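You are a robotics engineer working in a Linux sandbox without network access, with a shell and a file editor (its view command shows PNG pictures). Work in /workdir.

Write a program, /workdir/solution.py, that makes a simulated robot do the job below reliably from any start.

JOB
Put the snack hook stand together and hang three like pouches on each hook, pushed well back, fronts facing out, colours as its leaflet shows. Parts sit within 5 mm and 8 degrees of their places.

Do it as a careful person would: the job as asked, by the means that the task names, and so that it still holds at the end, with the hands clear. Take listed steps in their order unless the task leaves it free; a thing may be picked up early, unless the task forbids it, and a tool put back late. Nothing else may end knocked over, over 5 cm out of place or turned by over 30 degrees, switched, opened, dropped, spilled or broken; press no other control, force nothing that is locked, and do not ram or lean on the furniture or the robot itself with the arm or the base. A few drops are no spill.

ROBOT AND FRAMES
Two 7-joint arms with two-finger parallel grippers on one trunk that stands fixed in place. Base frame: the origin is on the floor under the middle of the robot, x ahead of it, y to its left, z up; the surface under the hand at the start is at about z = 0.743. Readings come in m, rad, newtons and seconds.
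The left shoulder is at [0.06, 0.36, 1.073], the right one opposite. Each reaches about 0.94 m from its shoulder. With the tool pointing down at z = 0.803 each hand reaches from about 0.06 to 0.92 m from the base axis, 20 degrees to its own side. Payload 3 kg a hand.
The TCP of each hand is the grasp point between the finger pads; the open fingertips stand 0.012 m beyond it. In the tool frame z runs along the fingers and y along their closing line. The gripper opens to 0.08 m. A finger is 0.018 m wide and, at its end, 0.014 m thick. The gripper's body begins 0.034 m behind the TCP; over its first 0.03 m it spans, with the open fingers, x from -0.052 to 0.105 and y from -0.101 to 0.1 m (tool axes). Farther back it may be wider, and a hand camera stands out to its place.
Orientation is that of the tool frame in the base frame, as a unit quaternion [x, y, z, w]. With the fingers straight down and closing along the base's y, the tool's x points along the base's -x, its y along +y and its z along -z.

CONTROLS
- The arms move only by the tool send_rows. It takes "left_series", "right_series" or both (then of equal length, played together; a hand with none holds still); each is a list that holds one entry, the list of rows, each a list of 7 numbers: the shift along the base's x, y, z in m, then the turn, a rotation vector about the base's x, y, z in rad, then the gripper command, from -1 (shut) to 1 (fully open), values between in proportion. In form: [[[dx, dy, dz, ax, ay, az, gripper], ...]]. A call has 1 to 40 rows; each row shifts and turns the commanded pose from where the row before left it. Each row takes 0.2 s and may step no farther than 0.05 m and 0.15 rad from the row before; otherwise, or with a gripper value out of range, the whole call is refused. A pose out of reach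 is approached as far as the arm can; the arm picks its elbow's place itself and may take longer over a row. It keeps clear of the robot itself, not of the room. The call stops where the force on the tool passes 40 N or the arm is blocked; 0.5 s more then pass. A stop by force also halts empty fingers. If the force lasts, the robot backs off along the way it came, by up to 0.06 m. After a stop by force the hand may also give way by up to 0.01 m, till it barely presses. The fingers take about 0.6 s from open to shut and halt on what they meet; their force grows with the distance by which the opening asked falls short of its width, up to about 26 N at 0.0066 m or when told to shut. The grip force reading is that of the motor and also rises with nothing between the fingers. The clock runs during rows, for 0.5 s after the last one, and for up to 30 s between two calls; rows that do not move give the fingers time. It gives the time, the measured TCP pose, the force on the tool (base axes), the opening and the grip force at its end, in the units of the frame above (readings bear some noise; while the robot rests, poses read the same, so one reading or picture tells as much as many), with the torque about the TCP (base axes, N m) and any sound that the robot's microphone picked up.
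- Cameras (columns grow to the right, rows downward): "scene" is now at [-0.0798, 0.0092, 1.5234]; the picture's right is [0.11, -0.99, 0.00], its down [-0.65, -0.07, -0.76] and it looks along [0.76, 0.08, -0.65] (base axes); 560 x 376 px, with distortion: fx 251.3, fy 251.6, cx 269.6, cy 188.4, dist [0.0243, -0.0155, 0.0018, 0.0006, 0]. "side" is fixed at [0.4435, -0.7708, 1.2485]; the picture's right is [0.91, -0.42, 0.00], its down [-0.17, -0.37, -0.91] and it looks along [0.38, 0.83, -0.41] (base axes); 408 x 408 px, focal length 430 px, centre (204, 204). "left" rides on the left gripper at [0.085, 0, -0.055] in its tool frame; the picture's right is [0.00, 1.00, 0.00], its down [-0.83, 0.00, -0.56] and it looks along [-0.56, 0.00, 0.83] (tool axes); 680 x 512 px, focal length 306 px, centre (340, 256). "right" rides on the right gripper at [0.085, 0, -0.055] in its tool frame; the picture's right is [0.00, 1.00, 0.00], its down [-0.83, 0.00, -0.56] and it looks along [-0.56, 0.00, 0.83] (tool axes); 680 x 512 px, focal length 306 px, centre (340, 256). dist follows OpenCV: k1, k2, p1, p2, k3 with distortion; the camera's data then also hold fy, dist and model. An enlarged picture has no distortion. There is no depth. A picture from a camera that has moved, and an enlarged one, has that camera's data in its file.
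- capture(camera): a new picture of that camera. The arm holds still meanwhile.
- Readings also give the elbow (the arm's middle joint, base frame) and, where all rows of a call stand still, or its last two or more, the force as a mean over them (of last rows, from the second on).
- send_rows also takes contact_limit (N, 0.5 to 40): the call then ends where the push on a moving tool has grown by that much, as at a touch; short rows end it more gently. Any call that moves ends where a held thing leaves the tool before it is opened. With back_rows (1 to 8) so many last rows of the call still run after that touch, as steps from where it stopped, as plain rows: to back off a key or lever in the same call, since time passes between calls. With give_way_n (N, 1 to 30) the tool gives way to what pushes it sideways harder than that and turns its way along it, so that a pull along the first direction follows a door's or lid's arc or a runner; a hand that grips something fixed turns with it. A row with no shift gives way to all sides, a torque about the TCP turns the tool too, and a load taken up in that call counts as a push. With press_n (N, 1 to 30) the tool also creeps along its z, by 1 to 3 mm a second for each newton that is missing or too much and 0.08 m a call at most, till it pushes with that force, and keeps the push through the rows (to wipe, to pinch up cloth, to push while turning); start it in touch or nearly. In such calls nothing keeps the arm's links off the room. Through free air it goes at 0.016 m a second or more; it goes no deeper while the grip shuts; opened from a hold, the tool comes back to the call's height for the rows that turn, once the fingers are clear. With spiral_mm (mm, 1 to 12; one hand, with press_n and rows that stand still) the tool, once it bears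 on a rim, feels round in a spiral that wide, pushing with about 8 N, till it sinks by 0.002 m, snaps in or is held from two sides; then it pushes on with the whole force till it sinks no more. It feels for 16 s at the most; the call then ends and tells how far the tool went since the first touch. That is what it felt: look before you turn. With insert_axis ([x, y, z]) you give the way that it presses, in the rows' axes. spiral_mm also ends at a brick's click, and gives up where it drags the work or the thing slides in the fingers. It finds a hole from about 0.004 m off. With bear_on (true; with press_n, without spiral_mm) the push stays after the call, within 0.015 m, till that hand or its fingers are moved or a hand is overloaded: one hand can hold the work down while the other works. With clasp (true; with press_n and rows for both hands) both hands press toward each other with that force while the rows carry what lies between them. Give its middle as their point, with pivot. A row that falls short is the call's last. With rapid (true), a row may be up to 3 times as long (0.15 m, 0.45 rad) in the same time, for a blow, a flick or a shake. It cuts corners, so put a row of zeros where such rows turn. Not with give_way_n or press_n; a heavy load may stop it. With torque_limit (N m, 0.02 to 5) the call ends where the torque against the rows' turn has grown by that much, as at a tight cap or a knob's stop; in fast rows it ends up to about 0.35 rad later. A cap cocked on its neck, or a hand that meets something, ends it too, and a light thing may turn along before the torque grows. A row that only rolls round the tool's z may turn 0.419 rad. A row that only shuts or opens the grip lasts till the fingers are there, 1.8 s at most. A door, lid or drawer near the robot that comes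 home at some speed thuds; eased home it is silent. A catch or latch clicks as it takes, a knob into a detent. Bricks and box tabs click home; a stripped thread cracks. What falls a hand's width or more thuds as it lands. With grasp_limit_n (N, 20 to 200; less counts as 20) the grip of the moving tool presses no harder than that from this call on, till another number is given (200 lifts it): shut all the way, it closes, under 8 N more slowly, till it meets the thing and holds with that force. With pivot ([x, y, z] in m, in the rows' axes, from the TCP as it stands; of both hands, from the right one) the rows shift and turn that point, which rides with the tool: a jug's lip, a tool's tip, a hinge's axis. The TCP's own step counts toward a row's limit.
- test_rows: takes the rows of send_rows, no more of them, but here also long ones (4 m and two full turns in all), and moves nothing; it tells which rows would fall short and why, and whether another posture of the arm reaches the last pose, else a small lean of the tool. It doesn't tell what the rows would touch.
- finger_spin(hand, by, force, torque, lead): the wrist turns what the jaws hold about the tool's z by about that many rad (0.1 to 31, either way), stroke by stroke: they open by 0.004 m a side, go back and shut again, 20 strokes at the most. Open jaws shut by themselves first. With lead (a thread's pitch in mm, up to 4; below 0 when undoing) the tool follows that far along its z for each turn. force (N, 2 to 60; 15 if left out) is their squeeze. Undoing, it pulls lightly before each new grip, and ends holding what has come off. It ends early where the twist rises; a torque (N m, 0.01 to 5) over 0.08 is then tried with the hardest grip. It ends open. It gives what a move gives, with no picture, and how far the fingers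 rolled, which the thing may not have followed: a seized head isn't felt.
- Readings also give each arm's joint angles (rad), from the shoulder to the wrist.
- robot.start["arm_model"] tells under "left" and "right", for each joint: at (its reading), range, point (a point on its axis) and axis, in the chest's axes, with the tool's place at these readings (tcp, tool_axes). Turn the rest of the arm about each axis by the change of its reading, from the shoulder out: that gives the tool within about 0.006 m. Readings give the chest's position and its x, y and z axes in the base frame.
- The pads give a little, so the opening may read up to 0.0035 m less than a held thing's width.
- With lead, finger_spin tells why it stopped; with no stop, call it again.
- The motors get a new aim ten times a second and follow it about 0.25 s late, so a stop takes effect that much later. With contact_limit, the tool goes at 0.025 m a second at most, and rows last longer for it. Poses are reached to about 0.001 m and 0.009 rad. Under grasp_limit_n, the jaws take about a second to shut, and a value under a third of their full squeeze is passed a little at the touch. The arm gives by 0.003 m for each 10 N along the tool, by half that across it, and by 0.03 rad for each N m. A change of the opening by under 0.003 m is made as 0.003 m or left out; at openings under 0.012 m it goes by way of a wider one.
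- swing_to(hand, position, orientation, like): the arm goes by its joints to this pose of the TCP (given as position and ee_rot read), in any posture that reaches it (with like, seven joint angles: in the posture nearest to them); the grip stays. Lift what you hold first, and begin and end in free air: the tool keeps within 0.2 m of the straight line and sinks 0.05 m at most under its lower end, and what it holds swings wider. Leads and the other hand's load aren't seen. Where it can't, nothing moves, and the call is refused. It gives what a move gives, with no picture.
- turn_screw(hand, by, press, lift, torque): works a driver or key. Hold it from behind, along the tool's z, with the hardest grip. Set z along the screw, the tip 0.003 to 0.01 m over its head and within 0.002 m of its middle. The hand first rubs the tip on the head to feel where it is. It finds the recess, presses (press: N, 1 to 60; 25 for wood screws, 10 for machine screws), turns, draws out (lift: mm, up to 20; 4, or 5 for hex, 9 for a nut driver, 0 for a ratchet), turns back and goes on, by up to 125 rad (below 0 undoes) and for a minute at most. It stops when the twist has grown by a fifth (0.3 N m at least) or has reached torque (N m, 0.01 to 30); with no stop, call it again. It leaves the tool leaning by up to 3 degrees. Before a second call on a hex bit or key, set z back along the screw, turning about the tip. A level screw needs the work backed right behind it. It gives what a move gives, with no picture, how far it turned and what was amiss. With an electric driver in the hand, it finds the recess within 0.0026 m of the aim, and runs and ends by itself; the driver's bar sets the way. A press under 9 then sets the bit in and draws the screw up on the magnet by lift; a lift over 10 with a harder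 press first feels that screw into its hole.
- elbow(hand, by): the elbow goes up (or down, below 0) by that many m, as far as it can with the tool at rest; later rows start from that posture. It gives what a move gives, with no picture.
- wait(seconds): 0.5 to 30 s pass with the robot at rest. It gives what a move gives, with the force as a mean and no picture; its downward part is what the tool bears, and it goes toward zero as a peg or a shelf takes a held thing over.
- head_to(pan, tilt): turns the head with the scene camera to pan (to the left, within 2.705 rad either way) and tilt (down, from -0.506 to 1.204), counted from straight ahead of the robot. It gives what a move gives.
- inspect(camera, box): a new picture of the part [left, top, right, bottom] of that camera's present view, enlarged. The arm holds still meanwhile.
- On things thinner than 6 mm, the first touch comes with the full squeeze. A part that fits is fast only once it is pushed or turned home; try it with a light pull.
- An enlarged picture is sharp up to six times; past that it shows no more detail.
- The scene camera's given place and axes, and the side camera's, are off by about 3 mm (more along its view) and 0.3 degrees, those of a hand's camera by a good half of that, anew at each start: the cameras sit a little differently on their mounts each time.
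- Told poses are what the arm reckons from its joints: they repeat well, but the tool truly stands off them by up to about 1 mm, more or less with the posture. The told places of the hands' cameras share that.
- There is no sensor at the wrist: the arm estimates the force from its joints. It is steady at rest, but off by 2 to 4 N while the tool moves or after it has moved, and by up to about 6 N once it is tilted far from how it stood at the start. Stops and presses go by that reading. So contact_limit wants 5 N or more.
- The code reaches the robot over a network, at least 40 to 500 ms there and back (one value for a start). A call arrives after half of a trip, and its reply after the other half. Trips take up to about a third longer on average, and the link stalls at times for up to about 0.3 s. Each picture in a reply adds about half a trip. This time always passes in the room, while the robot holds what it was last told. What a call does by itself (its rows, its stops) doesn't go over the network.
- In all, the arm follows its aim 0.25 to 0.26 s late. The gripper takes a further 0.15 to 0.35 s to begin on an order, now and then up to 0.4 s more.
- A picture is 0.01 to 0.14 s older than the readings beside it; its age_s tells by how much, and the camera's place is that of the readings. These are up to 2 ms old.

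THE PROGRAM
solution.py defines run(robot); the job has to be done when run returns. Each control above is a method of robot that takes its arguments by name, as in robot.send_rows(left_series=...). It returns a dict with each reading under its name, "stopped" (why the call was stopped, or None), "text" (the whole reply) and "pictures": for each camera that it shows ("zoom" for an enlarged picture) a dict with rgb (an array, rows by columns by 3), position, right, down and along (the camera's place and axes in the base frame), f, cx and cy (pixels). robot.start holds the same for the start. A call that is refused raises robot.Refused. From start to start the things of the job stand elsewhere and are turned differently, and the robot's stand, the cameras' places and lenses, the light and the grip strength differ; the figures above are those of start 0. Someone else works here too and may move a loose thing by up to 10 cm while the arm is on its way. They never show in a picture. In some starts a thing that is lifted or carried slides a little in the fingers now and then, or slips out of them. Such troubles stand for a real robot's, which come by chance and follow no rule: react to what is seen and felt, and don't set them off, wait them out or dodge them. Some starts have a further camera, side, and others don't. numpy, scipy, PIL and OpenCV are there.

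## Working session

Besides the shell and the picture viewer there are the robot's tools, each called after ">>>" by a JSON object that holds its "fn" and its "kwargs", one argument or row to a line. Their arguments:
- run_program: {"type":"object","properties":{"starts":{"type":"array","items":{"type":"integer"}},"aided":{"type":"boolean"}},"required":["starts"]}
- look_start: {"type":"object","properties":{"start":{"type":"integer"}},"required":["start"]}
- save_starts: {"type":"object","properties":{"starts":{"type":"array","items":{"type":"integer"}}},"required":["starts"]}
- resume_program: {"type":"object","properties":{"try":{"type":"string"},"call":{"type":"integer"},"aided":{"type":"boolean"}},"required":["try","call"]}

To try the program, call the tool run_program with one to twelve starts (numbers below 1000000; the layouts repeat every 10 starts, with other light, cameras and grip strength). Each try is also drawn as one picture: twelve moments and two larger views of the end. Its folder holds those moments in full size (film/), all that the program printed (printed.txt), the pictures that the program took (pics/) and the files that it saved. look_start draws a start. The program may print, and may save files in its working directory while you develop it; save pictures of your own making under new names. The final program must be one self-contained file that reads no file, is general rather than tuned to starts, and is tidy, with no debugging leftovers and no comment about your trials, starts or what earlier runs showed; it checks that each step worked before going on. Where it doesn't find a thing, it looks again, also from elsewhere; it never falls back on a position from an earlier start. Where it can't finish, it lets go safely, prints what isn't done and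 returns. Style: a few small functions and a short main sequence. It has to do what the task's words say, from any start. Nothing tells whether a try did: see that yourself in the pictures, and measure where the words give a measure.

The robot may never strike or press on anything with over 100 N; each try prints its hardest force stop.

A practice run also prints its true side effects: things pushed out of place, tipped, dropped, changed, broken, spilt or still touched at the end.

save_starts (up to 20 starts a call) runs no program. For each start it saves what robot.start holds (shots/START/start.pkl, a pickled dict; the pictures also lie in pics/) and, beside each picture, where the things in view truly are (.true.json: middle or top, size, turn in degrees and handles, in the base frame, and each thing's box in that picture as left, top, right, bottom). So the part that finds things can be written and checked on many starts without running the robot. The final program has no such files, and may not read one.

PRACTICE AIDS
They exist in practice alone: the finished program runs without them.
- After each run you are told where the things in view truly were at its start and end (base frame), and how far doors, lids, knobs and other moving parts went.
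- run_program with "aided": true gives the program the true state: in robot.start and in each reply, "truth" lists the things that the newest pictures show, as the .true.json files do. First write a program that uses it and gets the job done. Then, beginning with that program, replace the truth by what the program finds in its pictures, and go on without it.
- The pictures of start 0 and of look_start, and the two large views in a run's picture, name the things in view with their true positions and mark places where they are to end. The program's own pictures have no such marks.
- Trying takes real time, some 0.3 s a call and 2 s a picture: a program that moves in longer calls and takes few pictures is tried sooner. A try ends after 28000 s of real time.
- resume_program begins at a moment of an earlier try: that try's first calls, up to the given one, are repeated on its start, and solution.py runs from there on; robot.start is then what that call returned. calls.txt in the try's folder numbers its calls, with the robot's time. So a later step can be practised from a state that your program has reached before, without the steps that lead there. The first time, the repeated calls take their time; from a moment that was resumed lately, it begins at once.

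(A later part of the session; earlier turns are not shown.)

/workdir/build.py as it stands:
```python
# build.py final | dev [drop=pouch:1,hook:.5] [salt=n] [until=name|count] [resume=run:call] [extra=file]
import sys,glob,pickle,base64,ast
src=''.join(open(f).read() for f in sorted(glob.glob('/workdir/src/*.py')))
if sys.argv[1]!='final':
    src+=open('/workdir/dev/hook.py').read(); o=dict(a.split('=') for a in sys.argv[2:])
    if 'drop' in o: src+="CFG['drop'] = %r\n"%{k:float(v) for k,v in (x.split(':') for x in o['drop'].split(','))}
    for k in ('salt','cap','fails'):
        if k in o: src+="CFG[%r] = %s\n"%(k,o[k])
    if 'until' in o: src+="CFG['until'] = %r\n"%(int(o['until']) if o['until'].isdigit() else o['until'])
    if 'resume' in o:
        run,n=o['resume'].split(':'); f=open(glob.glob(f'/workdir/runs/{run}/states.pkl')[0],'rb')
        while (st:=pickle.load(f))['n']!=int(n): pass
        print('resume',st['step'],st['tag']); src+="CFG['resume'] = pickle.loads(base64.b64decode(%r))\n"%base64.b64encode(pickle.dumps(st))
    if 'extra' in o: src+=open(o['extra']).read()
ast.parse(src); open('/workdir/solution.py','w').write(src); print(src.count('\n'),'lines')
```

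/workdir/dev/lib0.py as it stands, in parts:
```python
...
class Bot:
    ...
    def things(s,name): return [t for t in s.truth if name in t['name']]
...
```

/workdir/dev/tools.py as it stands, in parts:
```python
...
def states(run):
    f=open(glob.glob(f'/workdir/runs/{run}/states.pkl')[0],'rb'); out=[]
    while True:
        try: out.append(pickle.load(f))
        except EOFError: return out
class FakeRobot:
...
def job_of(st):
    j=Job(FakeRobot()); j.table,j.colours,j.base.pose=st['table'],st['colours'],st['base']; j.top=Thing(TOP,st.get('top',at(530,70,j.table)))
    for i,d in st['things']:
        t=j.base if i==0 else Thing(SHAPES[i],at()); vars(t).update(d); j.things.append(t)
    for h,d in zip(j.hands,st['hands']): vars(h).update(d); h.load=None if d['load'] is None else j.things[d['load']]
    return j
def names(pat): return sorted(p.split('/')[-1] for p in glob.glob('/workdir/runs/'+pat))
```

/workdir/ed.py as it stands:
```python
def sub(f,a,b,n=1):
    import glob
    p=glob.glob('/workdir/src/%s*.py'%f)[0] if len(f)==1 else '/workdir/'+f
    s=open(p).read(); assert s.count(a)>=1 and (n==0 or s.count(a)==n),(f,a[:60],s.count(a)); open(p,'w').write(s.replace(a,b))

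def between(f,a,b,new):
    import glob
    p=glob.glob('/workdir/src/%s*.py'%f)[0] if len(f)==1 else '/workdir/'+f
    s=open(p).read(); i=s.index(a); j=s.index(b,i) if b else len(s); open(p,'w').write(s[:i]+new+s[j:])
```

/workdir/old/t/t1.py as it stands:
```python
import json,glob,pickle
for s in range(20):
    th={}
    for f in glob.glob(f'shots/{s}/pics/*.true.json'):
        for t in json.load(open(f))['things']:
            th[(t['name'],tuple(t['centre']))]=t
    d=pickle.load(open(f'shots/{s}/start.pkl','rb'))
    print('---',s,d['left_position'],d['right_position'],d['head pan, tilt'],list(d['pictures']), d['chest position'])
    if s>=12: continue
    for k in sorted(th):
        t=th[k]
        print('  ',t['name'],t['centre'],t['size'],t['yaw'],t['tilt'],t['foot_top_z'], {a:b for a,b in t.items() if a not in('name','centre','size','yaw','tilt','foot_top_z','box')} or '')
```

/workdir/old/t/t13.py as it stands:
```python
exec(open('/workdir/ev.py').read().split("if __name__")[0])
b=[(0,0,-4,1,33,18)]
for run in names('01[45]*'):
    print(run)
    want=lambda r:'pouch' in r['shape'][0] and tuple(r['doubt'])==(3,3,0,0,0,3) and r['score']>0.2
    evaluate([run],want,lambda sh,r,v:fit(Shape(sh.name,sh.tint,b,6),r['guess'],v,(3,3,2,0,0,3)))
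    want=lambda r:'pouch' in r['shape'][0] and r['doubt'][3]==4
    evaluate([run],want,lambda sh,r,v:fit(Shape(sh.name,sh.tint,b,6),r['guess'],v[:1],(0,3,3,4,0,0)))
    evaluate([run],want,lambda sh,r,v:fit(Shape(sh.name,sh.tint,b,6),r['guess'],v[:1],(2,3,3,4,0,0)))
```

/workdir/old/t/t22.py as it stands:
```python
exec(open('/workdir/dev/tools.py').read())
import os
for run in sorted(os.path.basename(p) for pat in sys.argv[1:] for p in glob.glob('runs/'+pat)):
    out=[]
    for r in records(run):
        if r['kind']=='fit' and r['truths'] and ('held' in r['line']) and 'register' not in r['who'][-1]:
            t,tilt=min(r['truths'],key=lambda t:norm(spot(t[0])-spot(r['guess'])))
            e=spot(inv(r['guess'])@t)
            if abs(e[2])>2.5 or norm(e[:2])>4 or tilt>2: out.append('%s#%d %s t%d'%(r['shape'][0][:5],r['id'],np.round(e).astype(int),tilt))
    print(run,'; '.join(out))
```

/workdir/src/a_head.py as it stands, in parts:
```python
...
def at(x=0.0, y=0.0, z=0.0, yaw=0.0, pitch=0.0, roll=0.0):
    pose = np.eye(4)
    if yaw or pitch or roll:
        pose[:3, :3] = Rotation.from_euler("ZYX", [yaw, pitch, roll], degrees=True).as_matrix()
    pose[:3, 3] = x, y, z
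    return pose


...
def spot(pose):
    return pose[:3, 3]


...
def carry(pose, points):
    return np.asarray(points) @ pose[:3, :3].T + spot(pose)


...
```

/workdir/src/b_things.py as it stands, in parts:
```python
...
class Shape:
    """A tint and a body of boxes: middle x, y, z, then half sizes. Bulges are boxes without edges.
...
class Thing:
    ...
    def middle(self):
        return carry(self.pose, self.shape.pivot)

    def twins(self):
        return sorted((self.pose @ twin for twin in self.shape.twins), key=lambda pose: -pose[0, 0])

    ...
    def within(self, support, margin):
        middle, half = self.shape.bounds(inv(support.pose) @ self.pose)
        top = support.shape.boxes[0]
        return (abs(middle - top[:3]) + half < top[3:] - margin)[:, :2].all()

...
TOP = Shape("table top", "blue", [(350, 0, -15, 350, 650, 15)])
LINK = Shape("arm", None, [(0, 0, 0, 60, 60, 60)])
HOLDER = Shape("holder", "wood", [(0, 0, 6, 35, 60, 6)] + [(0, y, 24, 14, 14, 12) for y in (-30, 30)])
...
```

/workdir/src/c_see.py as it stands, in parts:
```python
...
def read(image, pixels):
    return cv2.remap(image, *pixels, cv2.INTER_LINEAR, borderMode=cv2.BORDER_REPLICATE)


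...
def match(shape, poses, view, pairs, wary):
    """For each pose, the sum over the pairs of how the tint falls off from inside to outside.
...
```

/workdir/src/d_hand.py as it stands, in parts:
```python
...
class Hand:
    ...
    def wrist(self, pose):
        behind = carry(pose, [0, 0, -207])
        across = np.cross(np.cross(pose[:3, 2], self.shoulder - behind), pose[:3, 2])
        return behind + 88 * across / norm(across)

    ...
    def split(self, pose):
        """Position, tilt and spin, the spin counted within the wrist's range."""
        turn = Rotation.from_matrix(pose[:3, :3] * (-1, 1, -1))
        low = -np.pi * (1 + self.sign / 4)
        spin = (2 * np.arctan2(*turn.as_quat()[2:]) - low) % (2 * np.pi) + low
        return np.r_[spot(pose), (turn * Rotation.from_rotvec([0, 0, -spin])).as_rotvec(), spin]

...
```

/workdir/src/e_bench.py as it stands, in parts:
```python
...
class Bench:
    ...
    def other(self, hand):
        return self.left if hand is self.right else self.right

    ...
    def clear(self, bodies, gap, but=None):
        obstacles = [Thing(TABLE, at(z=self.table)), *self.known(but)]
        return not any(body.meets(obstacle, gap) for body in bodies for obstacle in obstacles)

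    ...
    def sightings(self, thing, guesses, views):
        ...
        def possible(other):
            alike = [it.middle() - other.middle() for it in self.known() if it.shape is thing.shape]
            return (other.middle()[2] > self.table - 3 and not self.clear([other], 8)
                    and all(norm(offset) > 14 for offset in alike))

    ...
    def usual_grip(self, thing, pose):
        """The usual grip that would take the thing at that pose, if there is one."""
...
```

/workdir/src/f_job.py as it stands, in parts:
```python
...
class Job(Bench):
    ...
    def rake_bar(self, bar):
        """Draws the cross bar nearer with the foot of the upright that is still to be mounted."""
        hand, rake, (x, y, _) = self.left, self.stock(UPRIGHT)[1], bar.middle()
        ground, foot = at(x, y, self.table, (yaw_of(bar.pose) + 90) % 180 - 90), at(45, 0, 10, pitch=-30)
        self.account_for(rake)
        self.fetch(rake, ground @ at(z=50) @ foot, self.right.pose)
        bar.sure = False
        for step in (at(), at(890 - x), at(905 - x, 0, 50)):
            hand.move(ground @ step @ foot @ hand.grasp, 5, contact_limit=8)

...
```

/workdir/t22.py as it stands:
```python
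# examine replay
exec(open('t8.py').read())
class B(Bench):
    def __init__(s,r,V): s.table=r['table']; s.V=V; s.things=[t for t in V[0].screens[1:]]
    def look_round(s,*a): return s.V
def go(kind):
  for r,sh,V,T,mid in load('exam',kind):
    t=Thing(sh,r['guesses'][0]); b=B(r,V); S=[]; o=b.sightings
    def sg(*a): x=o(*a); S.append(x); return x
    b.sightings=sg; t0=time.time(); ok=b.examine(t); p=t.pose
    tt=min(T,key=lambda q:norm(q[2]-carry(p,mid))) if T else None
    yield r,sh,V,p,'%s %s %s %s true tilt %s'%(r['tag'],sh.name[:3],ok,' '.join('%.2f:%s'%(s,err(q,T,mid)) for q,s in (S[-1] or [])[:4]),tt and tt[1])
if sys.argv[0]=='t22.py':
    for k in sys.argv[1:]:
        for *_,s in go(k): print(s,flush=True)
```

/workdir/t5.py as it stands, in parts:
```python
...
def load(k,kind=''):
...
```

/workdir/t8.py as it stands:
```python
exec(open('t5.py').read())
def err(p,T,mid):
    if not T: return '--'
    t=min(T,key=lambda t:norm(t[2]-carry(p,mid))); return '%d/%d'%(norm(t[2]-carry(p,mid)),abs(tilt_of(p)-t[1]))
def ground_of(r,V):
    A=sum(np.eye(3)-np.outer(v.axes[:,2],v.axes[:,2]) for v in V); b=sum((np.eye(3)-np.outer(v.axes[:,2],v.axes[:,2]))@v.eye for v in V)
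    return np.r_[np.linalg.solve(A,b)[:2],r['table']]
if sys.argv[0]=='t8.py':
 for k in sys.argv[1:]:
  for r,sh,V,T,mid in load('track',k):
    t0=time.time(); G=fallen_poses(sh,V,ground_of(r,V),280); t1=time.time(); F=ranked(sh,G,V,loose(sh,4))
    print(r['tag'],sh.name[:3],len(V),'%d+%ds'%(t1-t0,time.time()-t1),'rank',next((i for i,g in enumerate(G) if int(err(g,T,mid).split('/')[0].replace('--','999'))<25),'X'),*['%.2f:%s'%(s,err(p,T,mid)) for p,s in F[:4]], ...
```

View /workdir/v/a.png

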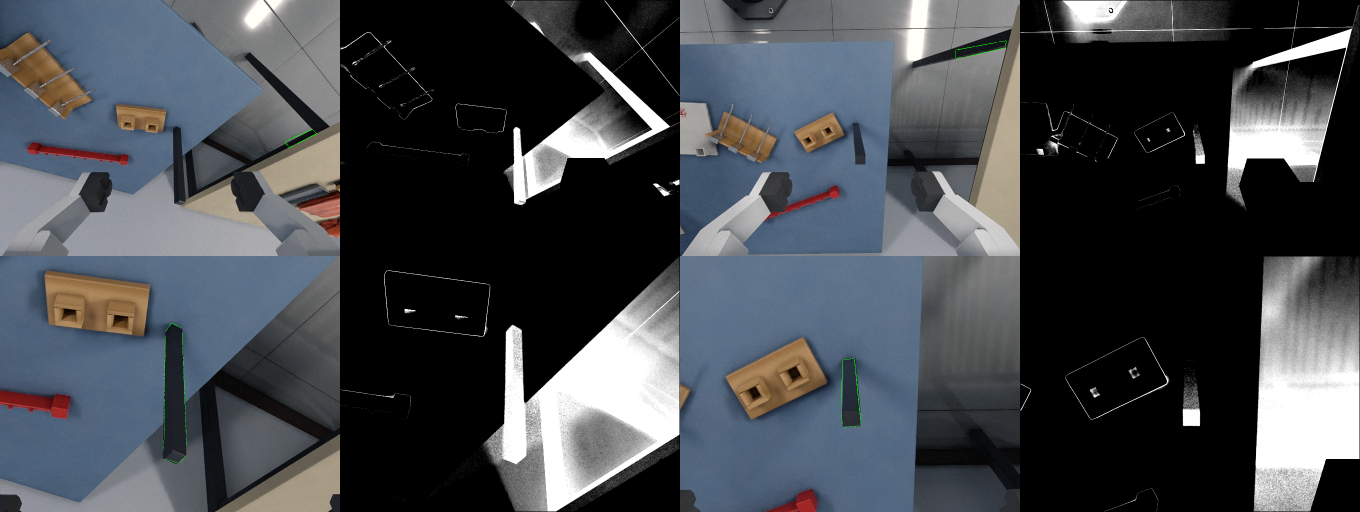

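```bash
cd /workdir && cat > t36.py <<'EOF'
exec(open('/workdir/dev/tools.py').read())
import re
st=pickle.load(open('shots/0/start.pkl','rb')); M=st['arm_model']; print(np.array(M['left']['range']).T)
def fk(side,q):
    m=M[side]; T=np.eye(4); P=[]
    for a,p,ax,qq in zip(m['at'],m['point'],m['axis'],q):
        p=1000*np.array(p); P.append(carry(T,p)); R=np.eye(4); R[:3,:3]=Rotation.from_rotvec(np.array(ax)*(qq-a)).as_matrix(); T=T@at(*p)@R@at(*-p)
    tool=at(*1000*np.array(m['tcp'])); tool[:3,:3]=np.array(m['tool_axes']).T
    return at(z=1073)@T@tool,np.array(P)+(0,0,1073)
j=Job(FakeRobot()); D=[]
for run in names('03[3-6]*'):
    for l in open(f'runs/{run}/printed.txt'):
        m=re.match(r'  #\d+ \d+s ([LR]) (\S+) .*J\[([^]]*)\]',l)
        if not m: continue
        h=j.left if m[1]=='L' else j.right; q=np.array(m[3].split(),float); T,P=fk(h.side,q)
        w=h.wrist(T); d=spot(T)-h.shoulder; head=np.arctan2(d[1],d[0]); e=Rotation.from_rotvec([0,0,-head]).apply(P[5]-w); e2=Rotation.from_rotvec([0,0,-head]).apply(P[5]+(P[3]-P[5])*.27-(w+.15*(h.shoulder-w)))
        D.append([h.sign,np.degrees(h.split(T)[6]-head),*e,*e2,q[2],T[2,3]])
D=np.array(D); print(fk('left',M['left']['at'])[1]); D=D[D[:,-1]<1000]
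for s in (1,-1):
    for lo in range(-210,210,60):
        k=(D[:,0]==s)&(D[:,1]>=lo)&(D[:,1]<lo+60)
        if k.sum(): print(s,lo,k.sum(),'wrist y',np.percentile(D[k,3],[2,50,98]).round(),'z',np.percentile(D[k,4],[2,50,98]).round(),'fore y',np.percentile(D[k,6],[2,50,98]).round(),'z',np.percentile(D[k,7],[2,50,98]).round())
EOF
python t36.py
```

```text
[[-2.86 -1.73 -2.86  0.1  -2.86 -0.58 -3.65]
 [ 2.86  1.73  2.86  3.04  2.86  3.12  2.08]]
[[  60.   360.  1073. ]
 [  60.   360.  1073. ]
 [  89.5  357.3 1387.6]
 [ 171.   346.8 1379.9]
 [ 527.9  300.7 1222.5]
 [ 527.9  300.7 1222.5]
 [ 615.2  289.3 1115.5]]
1 -210 434 wrist y [-14.  15.  35.] z [-3.  1. 34.] fore y [-22.  19.  50.] z [11. 24. 99.]
1 -150 166 wrist y [-36. -19.  31.] z [-10.   5.  50.] fore y [-49. -20.  54.] z [12. 56. 88.]
1 -90 702 wrist y [-46. -20.  24.] z [-6.  8. 27.] fore y [-46. -21.  44.] z [16. 57. 93.]
1 -30 1108 wrist y [-61.   0.  49.] z [-4.  3. 61.] fore y [-80.   0.  61.] z [ 26.  67. 108.]
1 30 396 wrist y [-45.   7.  48.] z [-6.  6. 19.] fore y [-78.   7.  66.] z [22. 54. 80.]
1 90 156 wrist y [-24.  -5.  15.] z [-3.  0. 26.] fore y [-28.  -7.  23.] z [22. 55. 92.]
-1 -150 116 wrist y [-21.   0.   6.] z [-0.  0.  2.] fore y [-26.   0.   9.] z [43. 55. 68.]
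-1 -90 19 wrist y [-20.  -3.  10.] z [-2.  1.  4.] fore y [-21.   2.  23.] z [20. 26. 73.]
-1 -30 417 wrist y [-25.  11. 108.] z [-4.  0. 44.] fore y [-34.  10.  75.] z [ 33.  66. 104.]
-1 30 1891 wrist y [-3. 18. 40.] z [ 0.  6. 14.] fore y [-14.  16.  55.] z [19. 54. 78.]
-1 90 250 wrist y [ 3. 20. 33.] z [ 1.  6. 11.] fore y [-1. 23. 44.] z [14. 47. 68.]
-1 150 106 wrist y [-42. -18.  24.] z [-2.  1.  8.] fore y [-71. -24.  29.] z [11. 55. 79.]
```

```bash
cd /workdir && cat > t37.py <<'EOF'
exec(open('/workdir/dev/tools.py').read())
for run in names('034*'):
    out=[]
    for st in states(run):
        if st['tag']!='step' or not st['things']: continue
        j=job_of(st); n=st['step']
        t={'the right upright':14,'the left upright':15,'the cross bar':12,'the right hook':19,'the middle hook':18,'the left hook':17}.get(n) or (int(n.split()[1])+2 if n.startswith('pouch') else None)
        if not t: continue
        t=j.things[t]; r=[]
        for w in (60,105):
            LINK=Shape("arm", None, [(0, 0, 0, 60, w, 60)])
            r.append(any(j.usual_grip(t,p) for p in t.twins()))
        if not all(r): out.append((n,r))
    print(run,out)
EOF
python t37.py; python - <<'EOF'
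from ed import *
sub('b','[(0, 0, 0, 60, 60, 60)]','[(0, 0, 0, 60, 105, 60)]')
sub('f','(at(), at(890 - x), at(905 - x, 0, 50))','(at(), at(865 - x), at(880 - x, 0, 50))')
sub('e','''            return (other.middle()[2] > self.table - 3 and not self.clear([other], 8)
                    and all(''','''            return (other.middle()[2] > self.table - 3 and other.within(self.top, -90)
                    and not self.clear([other], 8) and all(''')
EOF
cat t13.py; (timeout 500 python t13.py 30 pouch > o1.txt 2>&1 &); timeout 500 python t13.py 15 hook bar upright; cat o1.txt
```

```text
034_start80 []
034_start81 [('the right hook', [False, False])]
034_start82 [('pouch 5 yellow 0', [False, False])]
034_start83 []
034_start84 []
034_start85 []
034_start86 []
034_start87 []
034_start88 []
034_start89 []
# Monte Carlo of the shift planner
exec(open('t1.py').read())
def world(s,kind,rng):
    j=layout(s); b=j.base.pose; U,H=j.stock(UPRIGHT),j.stock(HOOK); bar,=j.stock(BAR); j.colours=('red','green','yellow')
    C=j.stock(CARTON)[0]; P=sorted([t for t in j.things if t.shape.hole],key=lambda t:spot(t.pose)@C.pose[:3,:3]@(6,-1,0))
    seq=[(U[0],b@at(50,-135,8)),(U[1],b@at(50,135,8)),(bar,b@BAR_PLACE)]+[(H[i],b@BAR_PLACE@at(0,SEATS[i],8)@HOOK_SAG) for i in(2,1,0)]
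    n=Counter()
    for p in P: i=j.colours.index(p.shape.tint); seq.append((p,hanging(Thing(HOOK,seq[5-i][1]),POUCH_DEPTHS[n[i]]))); n[i]+=1
    k=rng.choice([i for i,(t,_) in enumerate(seq) if kind in t.shape.name])
    for t,p in seq[:k]: t.pose=p; t.mounted=True
    t,goal=seq[k]; way=[spot(t.pose),spot(goal)]
    if t.shape.hole: y=(inv(b)@goal)[1,3]; way=[way[0],*carry(b,[(-95,-215,0),(-95,y,0),(-30,y,0)])]
    if t.shape is HOOK: way=[way[0],carry(goal,(-110,0,0))]
    lean=rng.random()<.3; sh=t.shape
    for _ in range(100000):
        i=rng.integers(len(way)-1); c=way[i]+rng.random()*(way[i+1]-way[i]); c=c[:2]+rng.normal(0,45,2)
        if not 530<c[0]<900: continue
        R=at(yaw=rng.uniform(0,360) if sh is not BAR else rng.normal(0,30))@(at(0,0,0,0,*rng.normal(0,30,2)) if lean else at())@sh.attitudes[rng.choice(ANYHOW[2:]+READY*(sh in(BAR,HOOK)))]
        m,h=sh.bounds(R)
        for z in (0,8,28):
            p=at(*c-m[0,:2],j.table+z+(h-m)[:,2].max()+.3)@R
            if j.clear([Thing(sh,p)],0,t): break
        else: continue
        if z==28 and abs(carry(inv(C.pose),np.r_[c,0])[:2]/(70,114)).max()>1: continue
        if lean and j.clear([Thing(sh,at(z=4.5)@p)],4,t): continue
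        t.pose=p; return j,t,lean
if sys.argv[0]=='t13.py':
 for kind in sys.argv[2:]:
  res=Counter(); T=[]
  for n in range(int(sys.argv[1])):
    j,t,lean=world(n%10,kind,np.random.default_rng(n)); p0=t.pose; log=[]; t0=time.time()
    def shift(thing):
        h,p,g,pl=j.plan_shift(thing); log.append('%s%d'%(h.side[0],g.width)); thing.pose=pl
    j.shift=shift; j.stand_aside=lambda h:None
    try: j.make_ready(t); res[' '.join(l[1:] for l in log)]+=1
    except Trouble as e: res['FAIL']+=1; q=inv(j.base.pose)@p0; print(' fail',n,'lean'*lean,log,carry(q,t.shape.pivot).round(),six(q)[3:].round(),flush=True)
    T.append(time.time()-t0)
  print(kind,dict(res),'time',np.percentile(T,[50,90,100]).round(),flush=True)
hook {'11 11': 3, '11': 11, '2': 1} time [1. 3. 5.]
 fail 4  [] [188. 175.  20.] [-57.  90.   0.]
bar {'23': 3, '': 1, '34': 5, 'FAIL': 1, '23 23': 3, '34 23': 2} time [2. 8. 9.]
upright {'16 16': 4, '16': 11} time [2. 4. 8.]
<sys>:0: UserWarning: Gimbal lock detected. Setting third angle to zero since it is not possible to uniquely determine all angles.
 fail 21  [] [27. 81. 18.] [-4. 90.  0.]
pouch {'66 66': 18, '66': 10, '66 66 66': 1, 'FAIL': 1} time [2. 4. 4.]<sys>:0: UserWarning: Gimbal lock detected. Setting third angle to zero since it is not possible to uniquely determine all angles.
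```

```bash
cd /workdir && sed -i "s/s.table=r\['table'\]; s.V=V;/s.table=r['table']; s.V=V; s.top=Thing(TOP,at(530,70,s.table));/" t22.py && python build.py dev cap=2400 fails=2
```

```text
1498 lines
```

>>> {"fn": "run_program", "kwargs": {
  "starts": [90,91,92,93,94,95,96,97,98,99],
  "aided": true
}}

```text
start 90: the program ran to its end; ended at 829 s after 596 calls; force stops 1, the hardest at 40 N; side effects: none; picture: runs/037_start90/film.png
truly, at the start (base frame, m): hook stand base middle [0.741, 0.129, 0.75], turned -91.0 degrees; square upright middle [0.65, 0.613, 0.843], turned -79.0 degrees; square upright middle [0.662, 0.554, 0.843], turned -79.0 degrees; cross bar middle [0.913, 0.342, 0.747], turned -104.0 degrees; display hook middle [0.67, 0.424, 0.764], turned -57.0 degrees; pea snack pouch middle [0.733, -0.219, 0.792], turned -81.0 degrees; pea snack pouch middle [0.798, -0.283, 0.792], turned -81.0 degrees; pea snack pouch middle [0.831, -0.131, 0.792], turned -81.0 degrees; display hook middle [0.697, 0.382, 0.764], turned -57.0 degrees; haw sweet pouch middle [0.743, -0.291, 0.792], turned -81.0 degrees; haw sweet pouch middle [0.776, -0.139, 0.792], turned -81.0 degrees; haw sweet pouch middle [0.841, -0.203, 0.792], turned -81.0 degrees; display hook middle [0.725, 0.34, 0.764], turned -57.0 degrees; peanut snack pouch middle [0.722, -0.147, 0.792], turned -81.0 degrees; peanut snack pouch middle [0.787, -0.211, 0.792], turned -81.0 degrees; peanut snack pouch middle [0.852, -0.275, 0.792], turned -81.0 degrees
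truly, at the end (base frame, m): hook stand base middle [0.734, 0.086, 0.75], turned -88.0 degrees; square upright middle [0.776, 0.223, 0.839], turned -88.0 degrees; square upright middle [0.787, -0.047, 0.839], turned -88.0 degrees; cross bar middle [0.778, 0.087, 0.931], turned 92.0 degrees; display hook middle [0.725, 0.165, 0.925], turned -88.0 degrees; pea snack pouch middle [0.758, 0.169, 0.874], turned -88.0 degrees; pea snack pouch middle [0.741, 0.168, 0.872], turned -88.0 degrees; pea snack pouch middle [0.719, 0.167, 0.869], turned -88.0 degrees; display hook middle [0.729, 0.085, 0.925], turned -88.0 degrees; haw sweet pouch middle [0.762, 0.089, 0.874], turned -88.0 degrees; haw sweet pouch middle [0.744, 0.087, 0.872], turned -87.0 degrees; haw sweet pouch middle [0.721, 0.085, 0.869], turned -88.0 degrees; display hook middle [0.732, 0.005, 0.925], turned -88.0 degrees; peanut snack pouch middle [0.763, 0.009, 0.874], turned -88.0 degrees; peanut snack pouch middle [0.746, 0.006, 0.872], turned -88.0 degrees; peanut snack pouch middle [0.726, 0.007, 0.869], turned -88.0 degrees

start 91: the program ran to its end; ended at 1138 s after 687 calls; force stops 0; side effects: none; picture: runs/037_start91/film.png
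truly, at the start (base frame, m): hook stand base middle [0.783, 0.034, 0.757], turned -93.0 degrees; square upright middle [0.74, 0.528, 0.85], turned -64.0 degrees; square upright middle [0.767, 0.474, 0.85], turned -64.0 degrees; cross bar middle [0.923, 0.383, 0.754], turned -68.0 degrees; display hook middle [0.765, 0.353, 0.771], turned -121.0 degrees; pea snack pouch middle [0.745, -0.285, 0.799], turned -101.0 degrees; pea snack pouch middle [0.785, -0.368, 0.799], turned -101.0 degrees; pea snack pouch middle [0.868, -0.236, 0.799], turned -101.0 degrees; display hook middle [0.739, 0.31, 0.771], turned -121.0 degrees; haw sweet pouch middle [0.731, -0.357, 0.799], turned -101.0 degrees; haw sweet pouch middle [0.814, -0.225, 0.799], turned -101.0 degrees; haw sweet pouch middle [0.853, -0.307, 0.799], turned -101.0 degrees; display hook middle [0.713, 0.267, 0.771], turned -121.0 degrees; peanut snack pouch middle [0.76, -0.214, 0.799], turned -101.0 degrees; peanut snack pouch middle [0.799, -0.296, 0.799], turned -101.0 degrees; peanut snack pouch middle [0.839, -0.379, 0.799], turned -101.0 degrees
truly, at the end (base frame, m): hook stand base middle [0.736, 0.055, 0.757], turned -93.0 degrees; square upright middle [0.791, 0.187, 0.846], turned -93.0 degrees; square upright middle [0.776, -0.083, 0.846], turned -93.0 degrees; cross bar middle [0.78, 0.052, 0.938], turned 87.0 degrees; display hook middle [0.735, 0.134, 0.932], turned -93.0 degrees; pea snack pouch middle [0.766, 0.135, 0.881], turned -93.0 degrees; pea snack pouch middle [0.748, 0.134, 0.879], turned -93.0 degrees; pea snack pouch middle [0.728, 0.135, 0.876], turned -93.0 degrees; display hook middle [0.731, 0.055, 0.932], turned -93.0 degrees; haw sweet pouch middle [0.761, 0.053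, 0.881], turned -93.0 degrees; haw sweet pouch middle [0.744, 0.055, 0.879], turned -93.0 degrees; haw sweet pouch middle [0.723, 0.055, 0.876], turned -93.0 degrees; display hook middle [0.726, -0.025, 0.932], turned -93.0 degrees; peanut snack pouch middle [0.756, -0.027, 0.881], turned -94.0 degrees; peanut snack pouch middle [0.739, -0.025, 0.879], turned -94.0 degrees; peanut snack pouch middle [0.719, -0.023, 0.876], turned -93.0 degrees

start 92: the program ran to its end; ended at 2073 s after 1003 calls; force stops 0; side effects: hanging haw is still touched; picture: runs/037_start92/film.png
truly, at the start (base frame, m): hook stand base middle [0.719, 0.016, 0.762], turned -89.0 degrees; square upright middle [0.813, 0.467, 0.855], turned -110.0 degrees; square upright middle [0.792, 0.41, 0.855], turned -110.0 degrees; cross bar middle [0.918, 0.356, 0.759], turned -84.0 degrees; display hook middle [0.751, 0.323, 0.776], turned -100.0 degrees; pea snack pouch middle [0.769, -0.284, 0.804], turned -115.0 degrees; pea snack pouch middle [0.787, -0.373, 0.804], turned -115.0 degrees; pea snack pouch middle [0.899, -0.264, 0.804], turned -115.0 degrees; display hook middle [0.743, 0.273, 0.776], turned -100.0 degrees; haw sweet pouch middle [0.738, -0.35, 0.804], turned -115.0 degrees; haw sweet pouch middle [0.849, -0.241, 0.804], turned -115.0 degrees; haw sweet pouch middle [0.868, -0.331, 0.804], turned -115.0 degrees; display hook middle [0.735, 0.224, 0.776], turned -100.0 degrees; peanut snack pouch middle [0.799, -0.218, 0.804], turned -115.0 degrees; peanut snack pouch middle [0.818, -0.307, 0.804], turned -115.0 degrees; peanut snack pouch middle [0.837, -0.397, 0.804], turned -115.0 degrees
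truly, at the end (base frame, m): hook stand base middle [0.719, 0.016, 0.762], turned -89.0 degrees; square upright middle [0.765, 0.151, 0.851], turned -89.0 degrees; square upright middle [0.768, -0.119, 0.851], turned -89.0 degrees; cross bar middle [0.764, 0.016, 0.944], turned 91.0 degrees; display hook middle [0.713, 0.096, 0.938], turned -89.0 degrees; pea snack pouch middle [0.743, 0.097, 0.886], turned -90.0 degrees; pea snack pouch middle [0.725, 0.097, 0.884], turned -89.0 degrees; pea snack pouch middle [0.704, 0.096, 0.881], turned -89.0 degrees; display hook middle [0.714, 0.016, 0.938], turned -89.0 degrees; haw sweet pouch middle [0.743, 0.017, 0.886], turned -90.0 degrees; haw sweet pouch middle [0.725, 0.016, 0.884], turned -90.0 degrees; haw sweet pouch middle [0.619, 0.015, 0.883], turned -89.0 degrees; display hook middle [0.715, -0.065, 0.938], turned -89.0 degrees; peanut snack pouch middle [0.743, -0.064, 0.886], turned -90.0 degrees; peanut snack pouch middle [0.726, -0.064, 0.884], turned -90.0 degrees; peanut snack pouch middle [0.705, -0.065, 0.881], turned -90.0 degrees

start 93: the program ran to its end; ended at 781 s after 457 calls; force stops 0; side effects: none; picture: runs/037_start93/film.png
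truly, at the start (base frame, m): hook stand base middle [0.815, 0.141, 0.759], turned -82.0 degrees; square upright middle [0.657, 0.585, 0.852], turned -111.0 degrees; square upright middle [0.636, 0.53, 0.852], turned -111.0 degrees; cross bar middle [0.947, 0.402, 0.756], turned -101.0 degrees; display hook middle [0.579, 0.415, 0.773], turned -72.0 degrees; pea snack pouch middle [0.694, -0.189, 0.801], turned -73.0 degrees; pea snack pouch middle [0.768, -0.243, 0.801], turned -73.0 degrees; pea snack pouch middle [0.779, -0.087, 0.801], turned -73.0 degrees; display hook middle [0.594, 0.368, 0.773], turned -72.0 degrees; haw sweet pouch middle [0.715, -0.259, 0.801], turned -73.0 degrees; haw sweet pouch middle [0.726, -0.103, 0.801], turned -73.0 degrees; haw sweet pouch middle [0.8, -0.157, 0.801], turned -73.0 degrees; display hook middle [0.61, 0.32, 0.773], turned -72.0 degrees; peanut snack pouch middle [0.673, -0.119, 0.801], turned -73.0 degrees; peanut snack pouch middle [0.747, -0.173, 0.801], turned -73.0 degrees; peanut snack pouch middle [0.82, -0.227, 0.801], turned -73.0 degrees
truly, at the end (base frame, m): hook stand base middle [0.724, 0.129, 0.759], turned -83.0 degrees; square upright middle [0.753, 0.27, 0.848], turned -83.0 degrees; square upright middle [0.792, 0.004, 0.848], turned -84.0 degrees; cross bar middle [0.782, 0.141, 0.93], turned 95.0 degrees; display hook middle [0.701, 0.375, 0.752], turned 0.0 degrees; pea snack pouch middle [0.694, -0.189, 0.801], turned -73.0 degrees; pea snack pouch middle [0.768, -0.243, 0.801], turned -73.0 degrees; pea snack pouch middle [0.779, -0.087, 0.801], turned -73.0 degrees; display hook middle [0.732, 0.137, 0.928], turned -85.0 degrees; haw sweet pouch middle [0.715, -0.259, 0.801], turned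 -73.0 degrees; haw sweet pouch middle [0.726, -0.103, 0.801], turned -73.0 degrees; haw sweet pouch middle [0.8, -0.157, 0.801], turned -73.0 degrees; display hook middle [0.739, 0.057, 0.934], turned -85.0 degrees; peanut snack pouch middle [0.673, -0.119, 0.801], turned -73.0 degrees; peanut snack pouch middle [0.747, -0.173, 0.801], turned -73.0 degrees; peanut snack pouch middle [0.82, -0.227, 0.801], turned -73.0 degrees

start 94: the program ran to its end; ended at 1767 s after 962 calls; force stops 0; side effects: none; picture: runs/037_start94/film.png
truly, at the start (base frame, m): hook stand base middle [0.808, 0.138, 0.761], turned -90.0 degrees; square upright middle [0.734, 0.606, 0.854], turned -108.0 degrees; square upright middle [0.715, 0.549, 0.854], turned -108.0 degrees; cross bar middle [0.846, 0.477, 0.758], turned -81.0 degrees; display hook middle [0.67, 0.455, 0.775], turned -82.0 degrees; pea snack pouch middle [0.657, -0.177, 0.803], turned -88.0 degrees; pea snack pouch middle [0.715, -0.248, 0.803], turned -88.0 degrees; pea snack pouch middle [0.765, -0.101, 0.803], turned -88.0 degrees; display hook middle [0.677, 0.405, 0.775], turned -82.0 degrees; haw sweet pouch middle [0.66, -0.25, 0.803], turned -88.0 degrees; haw sweet pouch middle [0.71, -0.102, 0.803], turned -88.0 degrees; haw sweet pouch middle [0.767, -0.173, 0.803], turned -88.0 degrees; display hook middle [0.684, 0.356, 0.775], turned -82.0 degrees; peanut snack pouch middle [0.655, -0.104, 0.803], turned -88.0 degrees; peanut snack pouch middle [0.712, -0.175, 0.803], turned -88.0 degrees; peanut snack pouch middle [0.77, -0.246, 0.803], turned -88.0 degrees
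truly, at the end (base frame, m): hook stand base middle [0.712, 0.133, 0.761], turned -83.0 degrees; square upright middle [0.741, 0.273, 0.85], turned -83.0 degrees; square upright middle [0.776, 0.005, 0.85], turned -83.0 degrees; cross bar middle [0.756, 0.138, 0.942], turned 97.0 degrees; display hook middle [0.696, 0.211, 0.936], turned -83.0 degrees; pea snack pouch middle [0.726, 0.216, 0.885], turned -83.0 degrees; pea snack pouch middle [0.709, 0.213, 0.883], turned -82.0 degrees; pea snack pouch middle [0.688, 0.211, 0.88], turned -82.0 degrees; display hook middle [0.706, 0.132, 0.936], turned -83.0 degrees; haw sweet pouch middle [0.739, 0.138, 0.885], turned -82.0 degrees; haw sweet pouch middle [0.721, 0.134, 0.883], turned -83.0 degrees; haw sweet pouch middle [0.698, 0.131, 0.88], turned -82.0 degrees; display hook middle [0.717, 0.052, 0.936], turned -83.0 degrees; peanut snack pouch middle [0.747, 0.058, 0.885], turned -82.0 degrees; peanut snack pouch middle [0.73, 0.053, 0.883], turned -83.0 degrees; peanut snack pouch middle [0.708, 0.052, 0.88], turned -83.0 degrees

start 95: the program ran to its end; ended at 1156 s after 716 calls; force stops 1, the hardest at 40 N; side effects: none; picture: runs/037_start95/film.png
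truly, at the start (base frame, m): hook stand base middle [0.751, 0.128, 0.764], turned -84.0 degrees; square upright middle [0.538, 0.449, 0.857], turned -72.0 degrees; square upright middle [0.556, 0.392, 0.857], turned -72.0 degrees; cross bar middle [0.876, 0.328, 0.761], turned -70.0 degrees; display hook middle [0.697, 0.418, 0.779], turned -70.0 degrees; pea snack pouch middle [0.69, -0.236, 0.806], turned -84.0 degrees; pea snack pouch middle [0.752, -0.304, 0.806], turned -84.0 degrees; pea snack pouch middle [0.793, -0.153, 0.806], turned -84.0 degrees; display hook middle [0.714, 0.371, 0.779], turned -70.0 degrees; haw sweet pouch middle [0.697, -0.309, 0.806], turned -84.0 degrees; haw sweet pouch middle [0.738, -0.158, 0.806], turned -84.0 degrees; haw sweet pouch middle [0.8, -0.226, 0.806], turned -84.0 degrees; display hook middle [0.731, 0.324, 0.779], turned -70.0 degrees; peanut snack pouch middle [0.684, -0.163, 0.806], turned -84.0 degrees; peanut snack pouch middle [0.745, -0.231, 0.806], turned -84.0 degrees; peanut snack pouch middle [0.806, -0.299, 0.806], turned -84.0 degrees
truly, at the end (base frame, m): hook stand base middle [0.746, 0.089, 0.764], turned -86.0 degrees; square upright middle [0.785, 0.227, 0.854], turned -86.0 degrees; square upright middle [0.801, -0.043, 0.854], turned -86.0 degrees; cross bar middle [0.79, 0.091, 0.946], turned 94.0 degrees; display hook middle [0.735, 0.168, 0.94], turned -86.0 degrees; pea snack pouch middle [0.765, 0.17, 0.888], turned -87.0 degrees; pea snack pouch middle [0.747, 0.17, 0.886], turned -87.0 degrees; pea snack pouch middle [0.727, 0.167, 0.884], turned -87.0 degrees; display hook middle [0.74, 0.088, 0.94], turned -86.0 degrees; haw sweet pouch middle [0.769, 0.092, 0.888], turned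 -85.0 degrees; haw sweet pouch middle [0.752, 0.091, 0.886], turned -85.0 degrees; haw sweet pouch middle [0.732, 0.085, 0.884], turned -87.0 degrees; display hook middle [0.745, 0.008, 0.94], turned -86.0 degrees; peanut snack pouch middle [0.775, 0.011, 0.888], turned -86.0 degrees; peanut snack pouch middle [0.757, 0.01, 0.886], turned -86.0 degrees; peanut snack pouch middle [0.736, 0.007, 0.884], turned -87.0 degrees

start 96: the program ran to its end; ended at 987 s after 605 calls; force stops 0; side effects: none; picture: runs/037_start96/film.png
truly, at the start (base frame, m): hook stand base middle [0.772, 0.027, 0.768], turned -92.0 degrees; square upright middle [0.781, 0.536, 0.861], turned -108.0 degrees; square upright middle [0.762, 0.479, 0.861], turned -108.0 degrees; cross bar middle [0.886, 0.425, 0.765], turned -86.0 degrees; display hook middle [0.692, 0.344, 0.782], turned -69.0 degrees; pea snack pouch middle [0.765, -0.284, 0.81], turned -110.0 degrees; pea snack pouch middle [0.792, -0.372, 0.81], turned -110.0 degrees; pea snack pouch middle [0.894, -0.254, 0.81], turned -110.0 degrees; display hook middle [0.71, 0.297, 0.782], turned -69.0 degrees; haw sweet pouch middle [0.74, -0.353, 0.81], turned -110.0 degrees; haw sweet pouch middle [0.842, -0.235, 0.81], turned -110.0 degrees; haw sweet pouch middle [0.868, -0.322, 0.81], turned -110.0 degrees; display hook middle [0.728, 0.251, 0.782], turned -69.0 degrees; peanut snack pouch middle [0.791, -0.216, 0.81], turned -110.0 degrees; peanut snack pouch middle [0.817, -0.303, 0.81], turned -110.0 degrees; peanut snack pouch middle [0.843, -0.391, 0.81], turned -110.0 degrees
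truly, at the end (base frame, m): hook stand base middle [0.735, 0.051, 0.768], turned -91.0 degrees; square upright middle [0.785, 0.185, 0.857], turned -91.0 degrees; square upright middle [0.779, -0.084, 0.857], turned -91.0 degrees; cross bar middle [0.779, 0.05, 0.949], turned 89.0 degrees; display hook middle [0.731, 0.131, 0.943], turned -91.0 degrees; pea snack pouch middle [0.761, 0.133, 0.892], turned -91.0 degrees; pea snack pouch middle [0.744, 0.133, 0.89], turned -91.0 degrees; pea snack pouch middle [0.723, 0.133, 0.887], turned -91.0 degrees; display hook middle [0.729, 0.052, 0.943], turned -91.0 degrees; haw sweet pouch middle [0.76, 0.053, 0.892], turned -91.0 degrees; haw sweet pouch middle [0.742, 0.054, 0.89], turned -91.0 degrees; haw sweet pouch middle [0.722, 0.053, 0.887], turned -91.0 degrees; display hook middle [0.727, -0.028, 0.943], turned -91.0 degrees; peanut snack pouch middle [0.757, -0.027, 0.892], turned -91.0 degrees; peanut snack pouch middle [0.739, -0.026, 0.89], turned -92.0 degrees; peanut snack pouch middle [0.719, -0.027, 0.887], turned -91.0 degrees

start 97: the program ran to its end; ended at 1216 s after 718 calls; force stops 0; side effects: none; picture: runs/037_start97/film.png
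truly, at the start (base frame, m): hook stand base middle [0.713, 0.061, 0.765], turned -73.0 degrees; square upright middle [0.71, 0.561, 0.858], turned -83.0 degrees; square upright middle [0.718, 0.502, 0.858], turned -83.0 degrees; cross bar middle [0.926, 0.33, 0.762], turned -92.0 degrees; display hook middle [0.669, 0.372, 0.779], turned -94.0 degrees; pea snack pouch middle [0.716, -0.286, 0.807], turned -91.0 degrees; pea snack pouch middle [0.769, -0.36, 0.807], turned -91.0 degrees; pea snack pouch middle [0.828, -0.216, 0.807], turned -91.0 degrees; display hook middle [0.665, 0.323, 0.779], turned -94.0 degrees; haw sweet pouch middle [0.714, -0.359, 0.807], turned -91.0 degrees; haw sweet pouch middle [0.773, -0.215, 0.807], turned -91.0 degrees; haw sweet pouch middle [0.826, -0.289, 0.807], turned -91.0 degrees; display hook middle [0.662, 0.273, 0.779], turned -94.0 degrees; peanut snack pouch middle [0.718, -0.213, 0.807], turned -91.0 degrees; peanut snack pouch middle [0.771, -0.288, 0.807], turned -91.0 degrees; peanut snack pouch middle [0.824, -0.362, 0.807], turned -91.0 degrees
truly, at the end (base frame, m): hook stand base middle [0.713, 0.061, 0.765], turned -73.0 degrees; square upright middle [0.719, 0.203, 0.854], turned -73.0 degrees; square upright middle [0.797, -0.055, 0.854], turned -73.0 degrees; cross bar middle [0.755, 0.073, 0.946], turned -73.0 degrees; display hook middle [0.685, 0.135, 0.94], turned -73.0 degrees; pea snack pouch middle [0.713, 0.144, 0.888], turned -74.0 degrees; pea snack pouch middle [0.696, 0.14, 0.887], turned -73.0 degrees; pea snack pouch middle [0.677, 0.133, 0.884], turned -73.0 degrees; display hook middle [0.708, 0.058, 0.94], turned -73.0 degrees; haw sweet pouch middle [0.737, 0.067, 0.889], turned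 -73.0 degrees; haw sweet pouch middle [0.72, 0.064, 0.887], turned -73.0 degrees; haw sweet pouch middle [0.7, 0.056, 0.884], turned -73.0 degrees; display hook middle [0.731, -0.018, 0.94], turned -73.0 degrees; peanut snack pouch middle [0.723, -0.021, 0.884], turned -73.0 degrees; peanut snack pouch middle [0.765, -0.009, 0.889], turned -73.0 degrees; peanut snack pouch middle [0.745, -0.015, 0.887], turned -73.0 degrees

start 98: the program ran to its end; ended at 1080 s after 701 calls; force stops 0; side effects: none; picture: runs/037_start98/film.png
truly, at the start (base frame, m): hook stand base middle [0.793, -0.021, 0.754], turned -82.0 degrees; square upright middle [0.651, 0.46, 0.847], turned -106.0 degrees; square upright middle [0.635, 0.403, 0.847], turned -106.0 degrees; cross bar middle [0.794, 0.347, 0.751], turned -97.0 degrees; display hook middle [0.669, 0.317, 0.769], turned -93.0 degrees; pea snack pouch middle [0.712, -0.341, 0.796], turned -77.0 degrees; pea snack pouch middle [0.782, -0.4, 0.796], turned -77.0 degrees; pea snack pouch middle [0.803, -0.245, 0.796], turned -77.0 degrees; display hook middle [0.667, 0.267, 0.769], turned -93.0 degrees; haw sweet pouch middle [0.729, -0.412, 0.796], turned -77.0 degrees; haw sweet pouch middle [0.75, -0.258, 0.796], turned -77.0 degrees; haw sweet pouch middle [0.819, -0.316, 0.796], turned -77.0 degrees; display hook middle [0.665, 0.217, 0.769], turned -93.0 degrees; peanut snack pouch middle [0.696, -0.27, 0.796], turned -77.0 degrees; peanut snack pouch middle [0.766, -0.329, 0.796], turned -77.0 degrees; peanut snack pouch middle [0.836, -0.388, 0.796], turned -77.0 degrees
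truly, at the end (base frame, m): hook stand base middle [0.693, 0.009, 0.754], turned -88.0 degrees; square upright middle [0.735, 0.145, 0.844], turned -88.0 degrees; square upright middle [0.746, -0.124, 0.844], turned -88.0 degrees; cross bar middle [0.737, 0.01, 0.936], turned -88.0 degrees; display hook middle [0.685, 0.088, 0.93], turned -88.0 degrees; pea snack pouch middle [0.716, 0.09, 0.879], turned -88.0 degrees; pea snack pouch middle [0.699, 0.089, 0.877], turned -88.0 degrees; pea snack pouch middle [0.678, 0.087, 0.874], turned -88.0 degrees; display hook middle [0.688, 0.009, 0.93], turned -88.0 degrees; haw sweet pouch middle [0.718, 0.01, 0.878], turned -89.0 degrees; haw sweet pouch middle [0.701, 0.01, 0.876], turned -89.0 degrees; haw sweet pouch middle [0.68, 0.009, 0.874], turned -89.0 degrees; display hook middle [0.691, -0.072, 0.93], turned -88.0 degrees; peanut snack pouch middle [0.721, -0.069, 0.878], turned -88.0 degrees; peanut snack pouch middle [0.703, -0.07, 0.876], turned -88.0 degrees; peanut snack pouch middle [0.682, -0.074, 0.874], turned -88.0 degrees

start 99: the program ran to its end; ended at 1774 s after 1037 calls; force stops 0; side effects: hanging nuts on the floor; picture: runs/037_start99/film.png
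truly, at the start (base frame, m): hook stand base middle [0.781, 0.002, 0.76], turned -98.0 degrees; square upright middle [0.688, 0.448, 0.853], turned -99.0 degrees; square upright middle [0.679, 0.388, 0.853], turned -99.0 degrees; cross bar middle [0.909, 0.331, 0.757], turned -99.0 degrees; display hook middle [0.756, 0.319, 0.774], turned -87.0 degrees; pea snack pouch middle [0.768, -0.332, 0.802], turned -113.0 degrees; pea snack pouch middle [0.788, -0.421, 0.802], turned -114.0 degrees; pea snack pouch middle [0.898, -0.309, 0.802], turned -113.0 degrees; display hook middle [0.758, 0.269, 0.774], turned -87.0 degrees; haw sweet pouch middle [0.738, -0.398, 0.802], turned -113.0 degrees; haw sweet pouch middle [0.847, -0.287, 0.802], turned -113.0 degrees; haw sweet pouch middle [0.868, -0.376, 0.802], turned -113.0 degrees; display hook middle [0.76, 0.219, 0.774], turned -87.0 degrees; peanut snack pouch middle [0.797, -0.265, 0.802], turned -113.0 degrees; peanut snack pouch middle [0.818, -0.354, 0.802], turned -113.0 degrees; peanut snack pouch middle [0.839, -0.443, 0.802], turned -114.0 degrees
truly, at the end (base frame, m): hook stand base middle [0.724, 0.038, 0.76], turned -94.0 degrees; square upright middle [0.781, 0.169, 0.849], turned -94.0 degrees; square upright middle [0.762, -0.1, 0.849], turned -94.0 degrees; cross bar middle [0.768, 0.034, 0.941], turned -94.0 degrees; display hook middle [0.725, 0.118, 0.935], turned -94.0 degrees; pea snack pouch middle [0.756, 0.118, 0.884], turned -94.0 degrees; pea snack pouch middle [0.739, 0.118, 0.882], turned -94.0 degrees; pea snack pouch middle [0.718, 0.12, 0.879], turned -94.0 degrees; display hook middle [0.719, 0.038, 0.935], turned -94.0 degrees; haw sweet pouch middle [0.749, 0.036, 0.884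], turned -94.0 degrees; haw sweet pouch middle [0.732, 0.04, 0.882], turned -94.0 degrees; haw sweet pouch middle [0.712, 0.039, 0.879], turned -94.0 degrees; display hook middle [0.713, -0.042, 0.935], turned -94.0 degrees; peanut snack pouch middle [0.746, -0.042, 0.884], turned -94.0 degrees; peanut snack pouch middle [-0.715, -0.375, 0.008], turned -76.0 degrees; peanut snack pouch middle [0.728, -0.041, 0.882], turned -94.0 degrees
```

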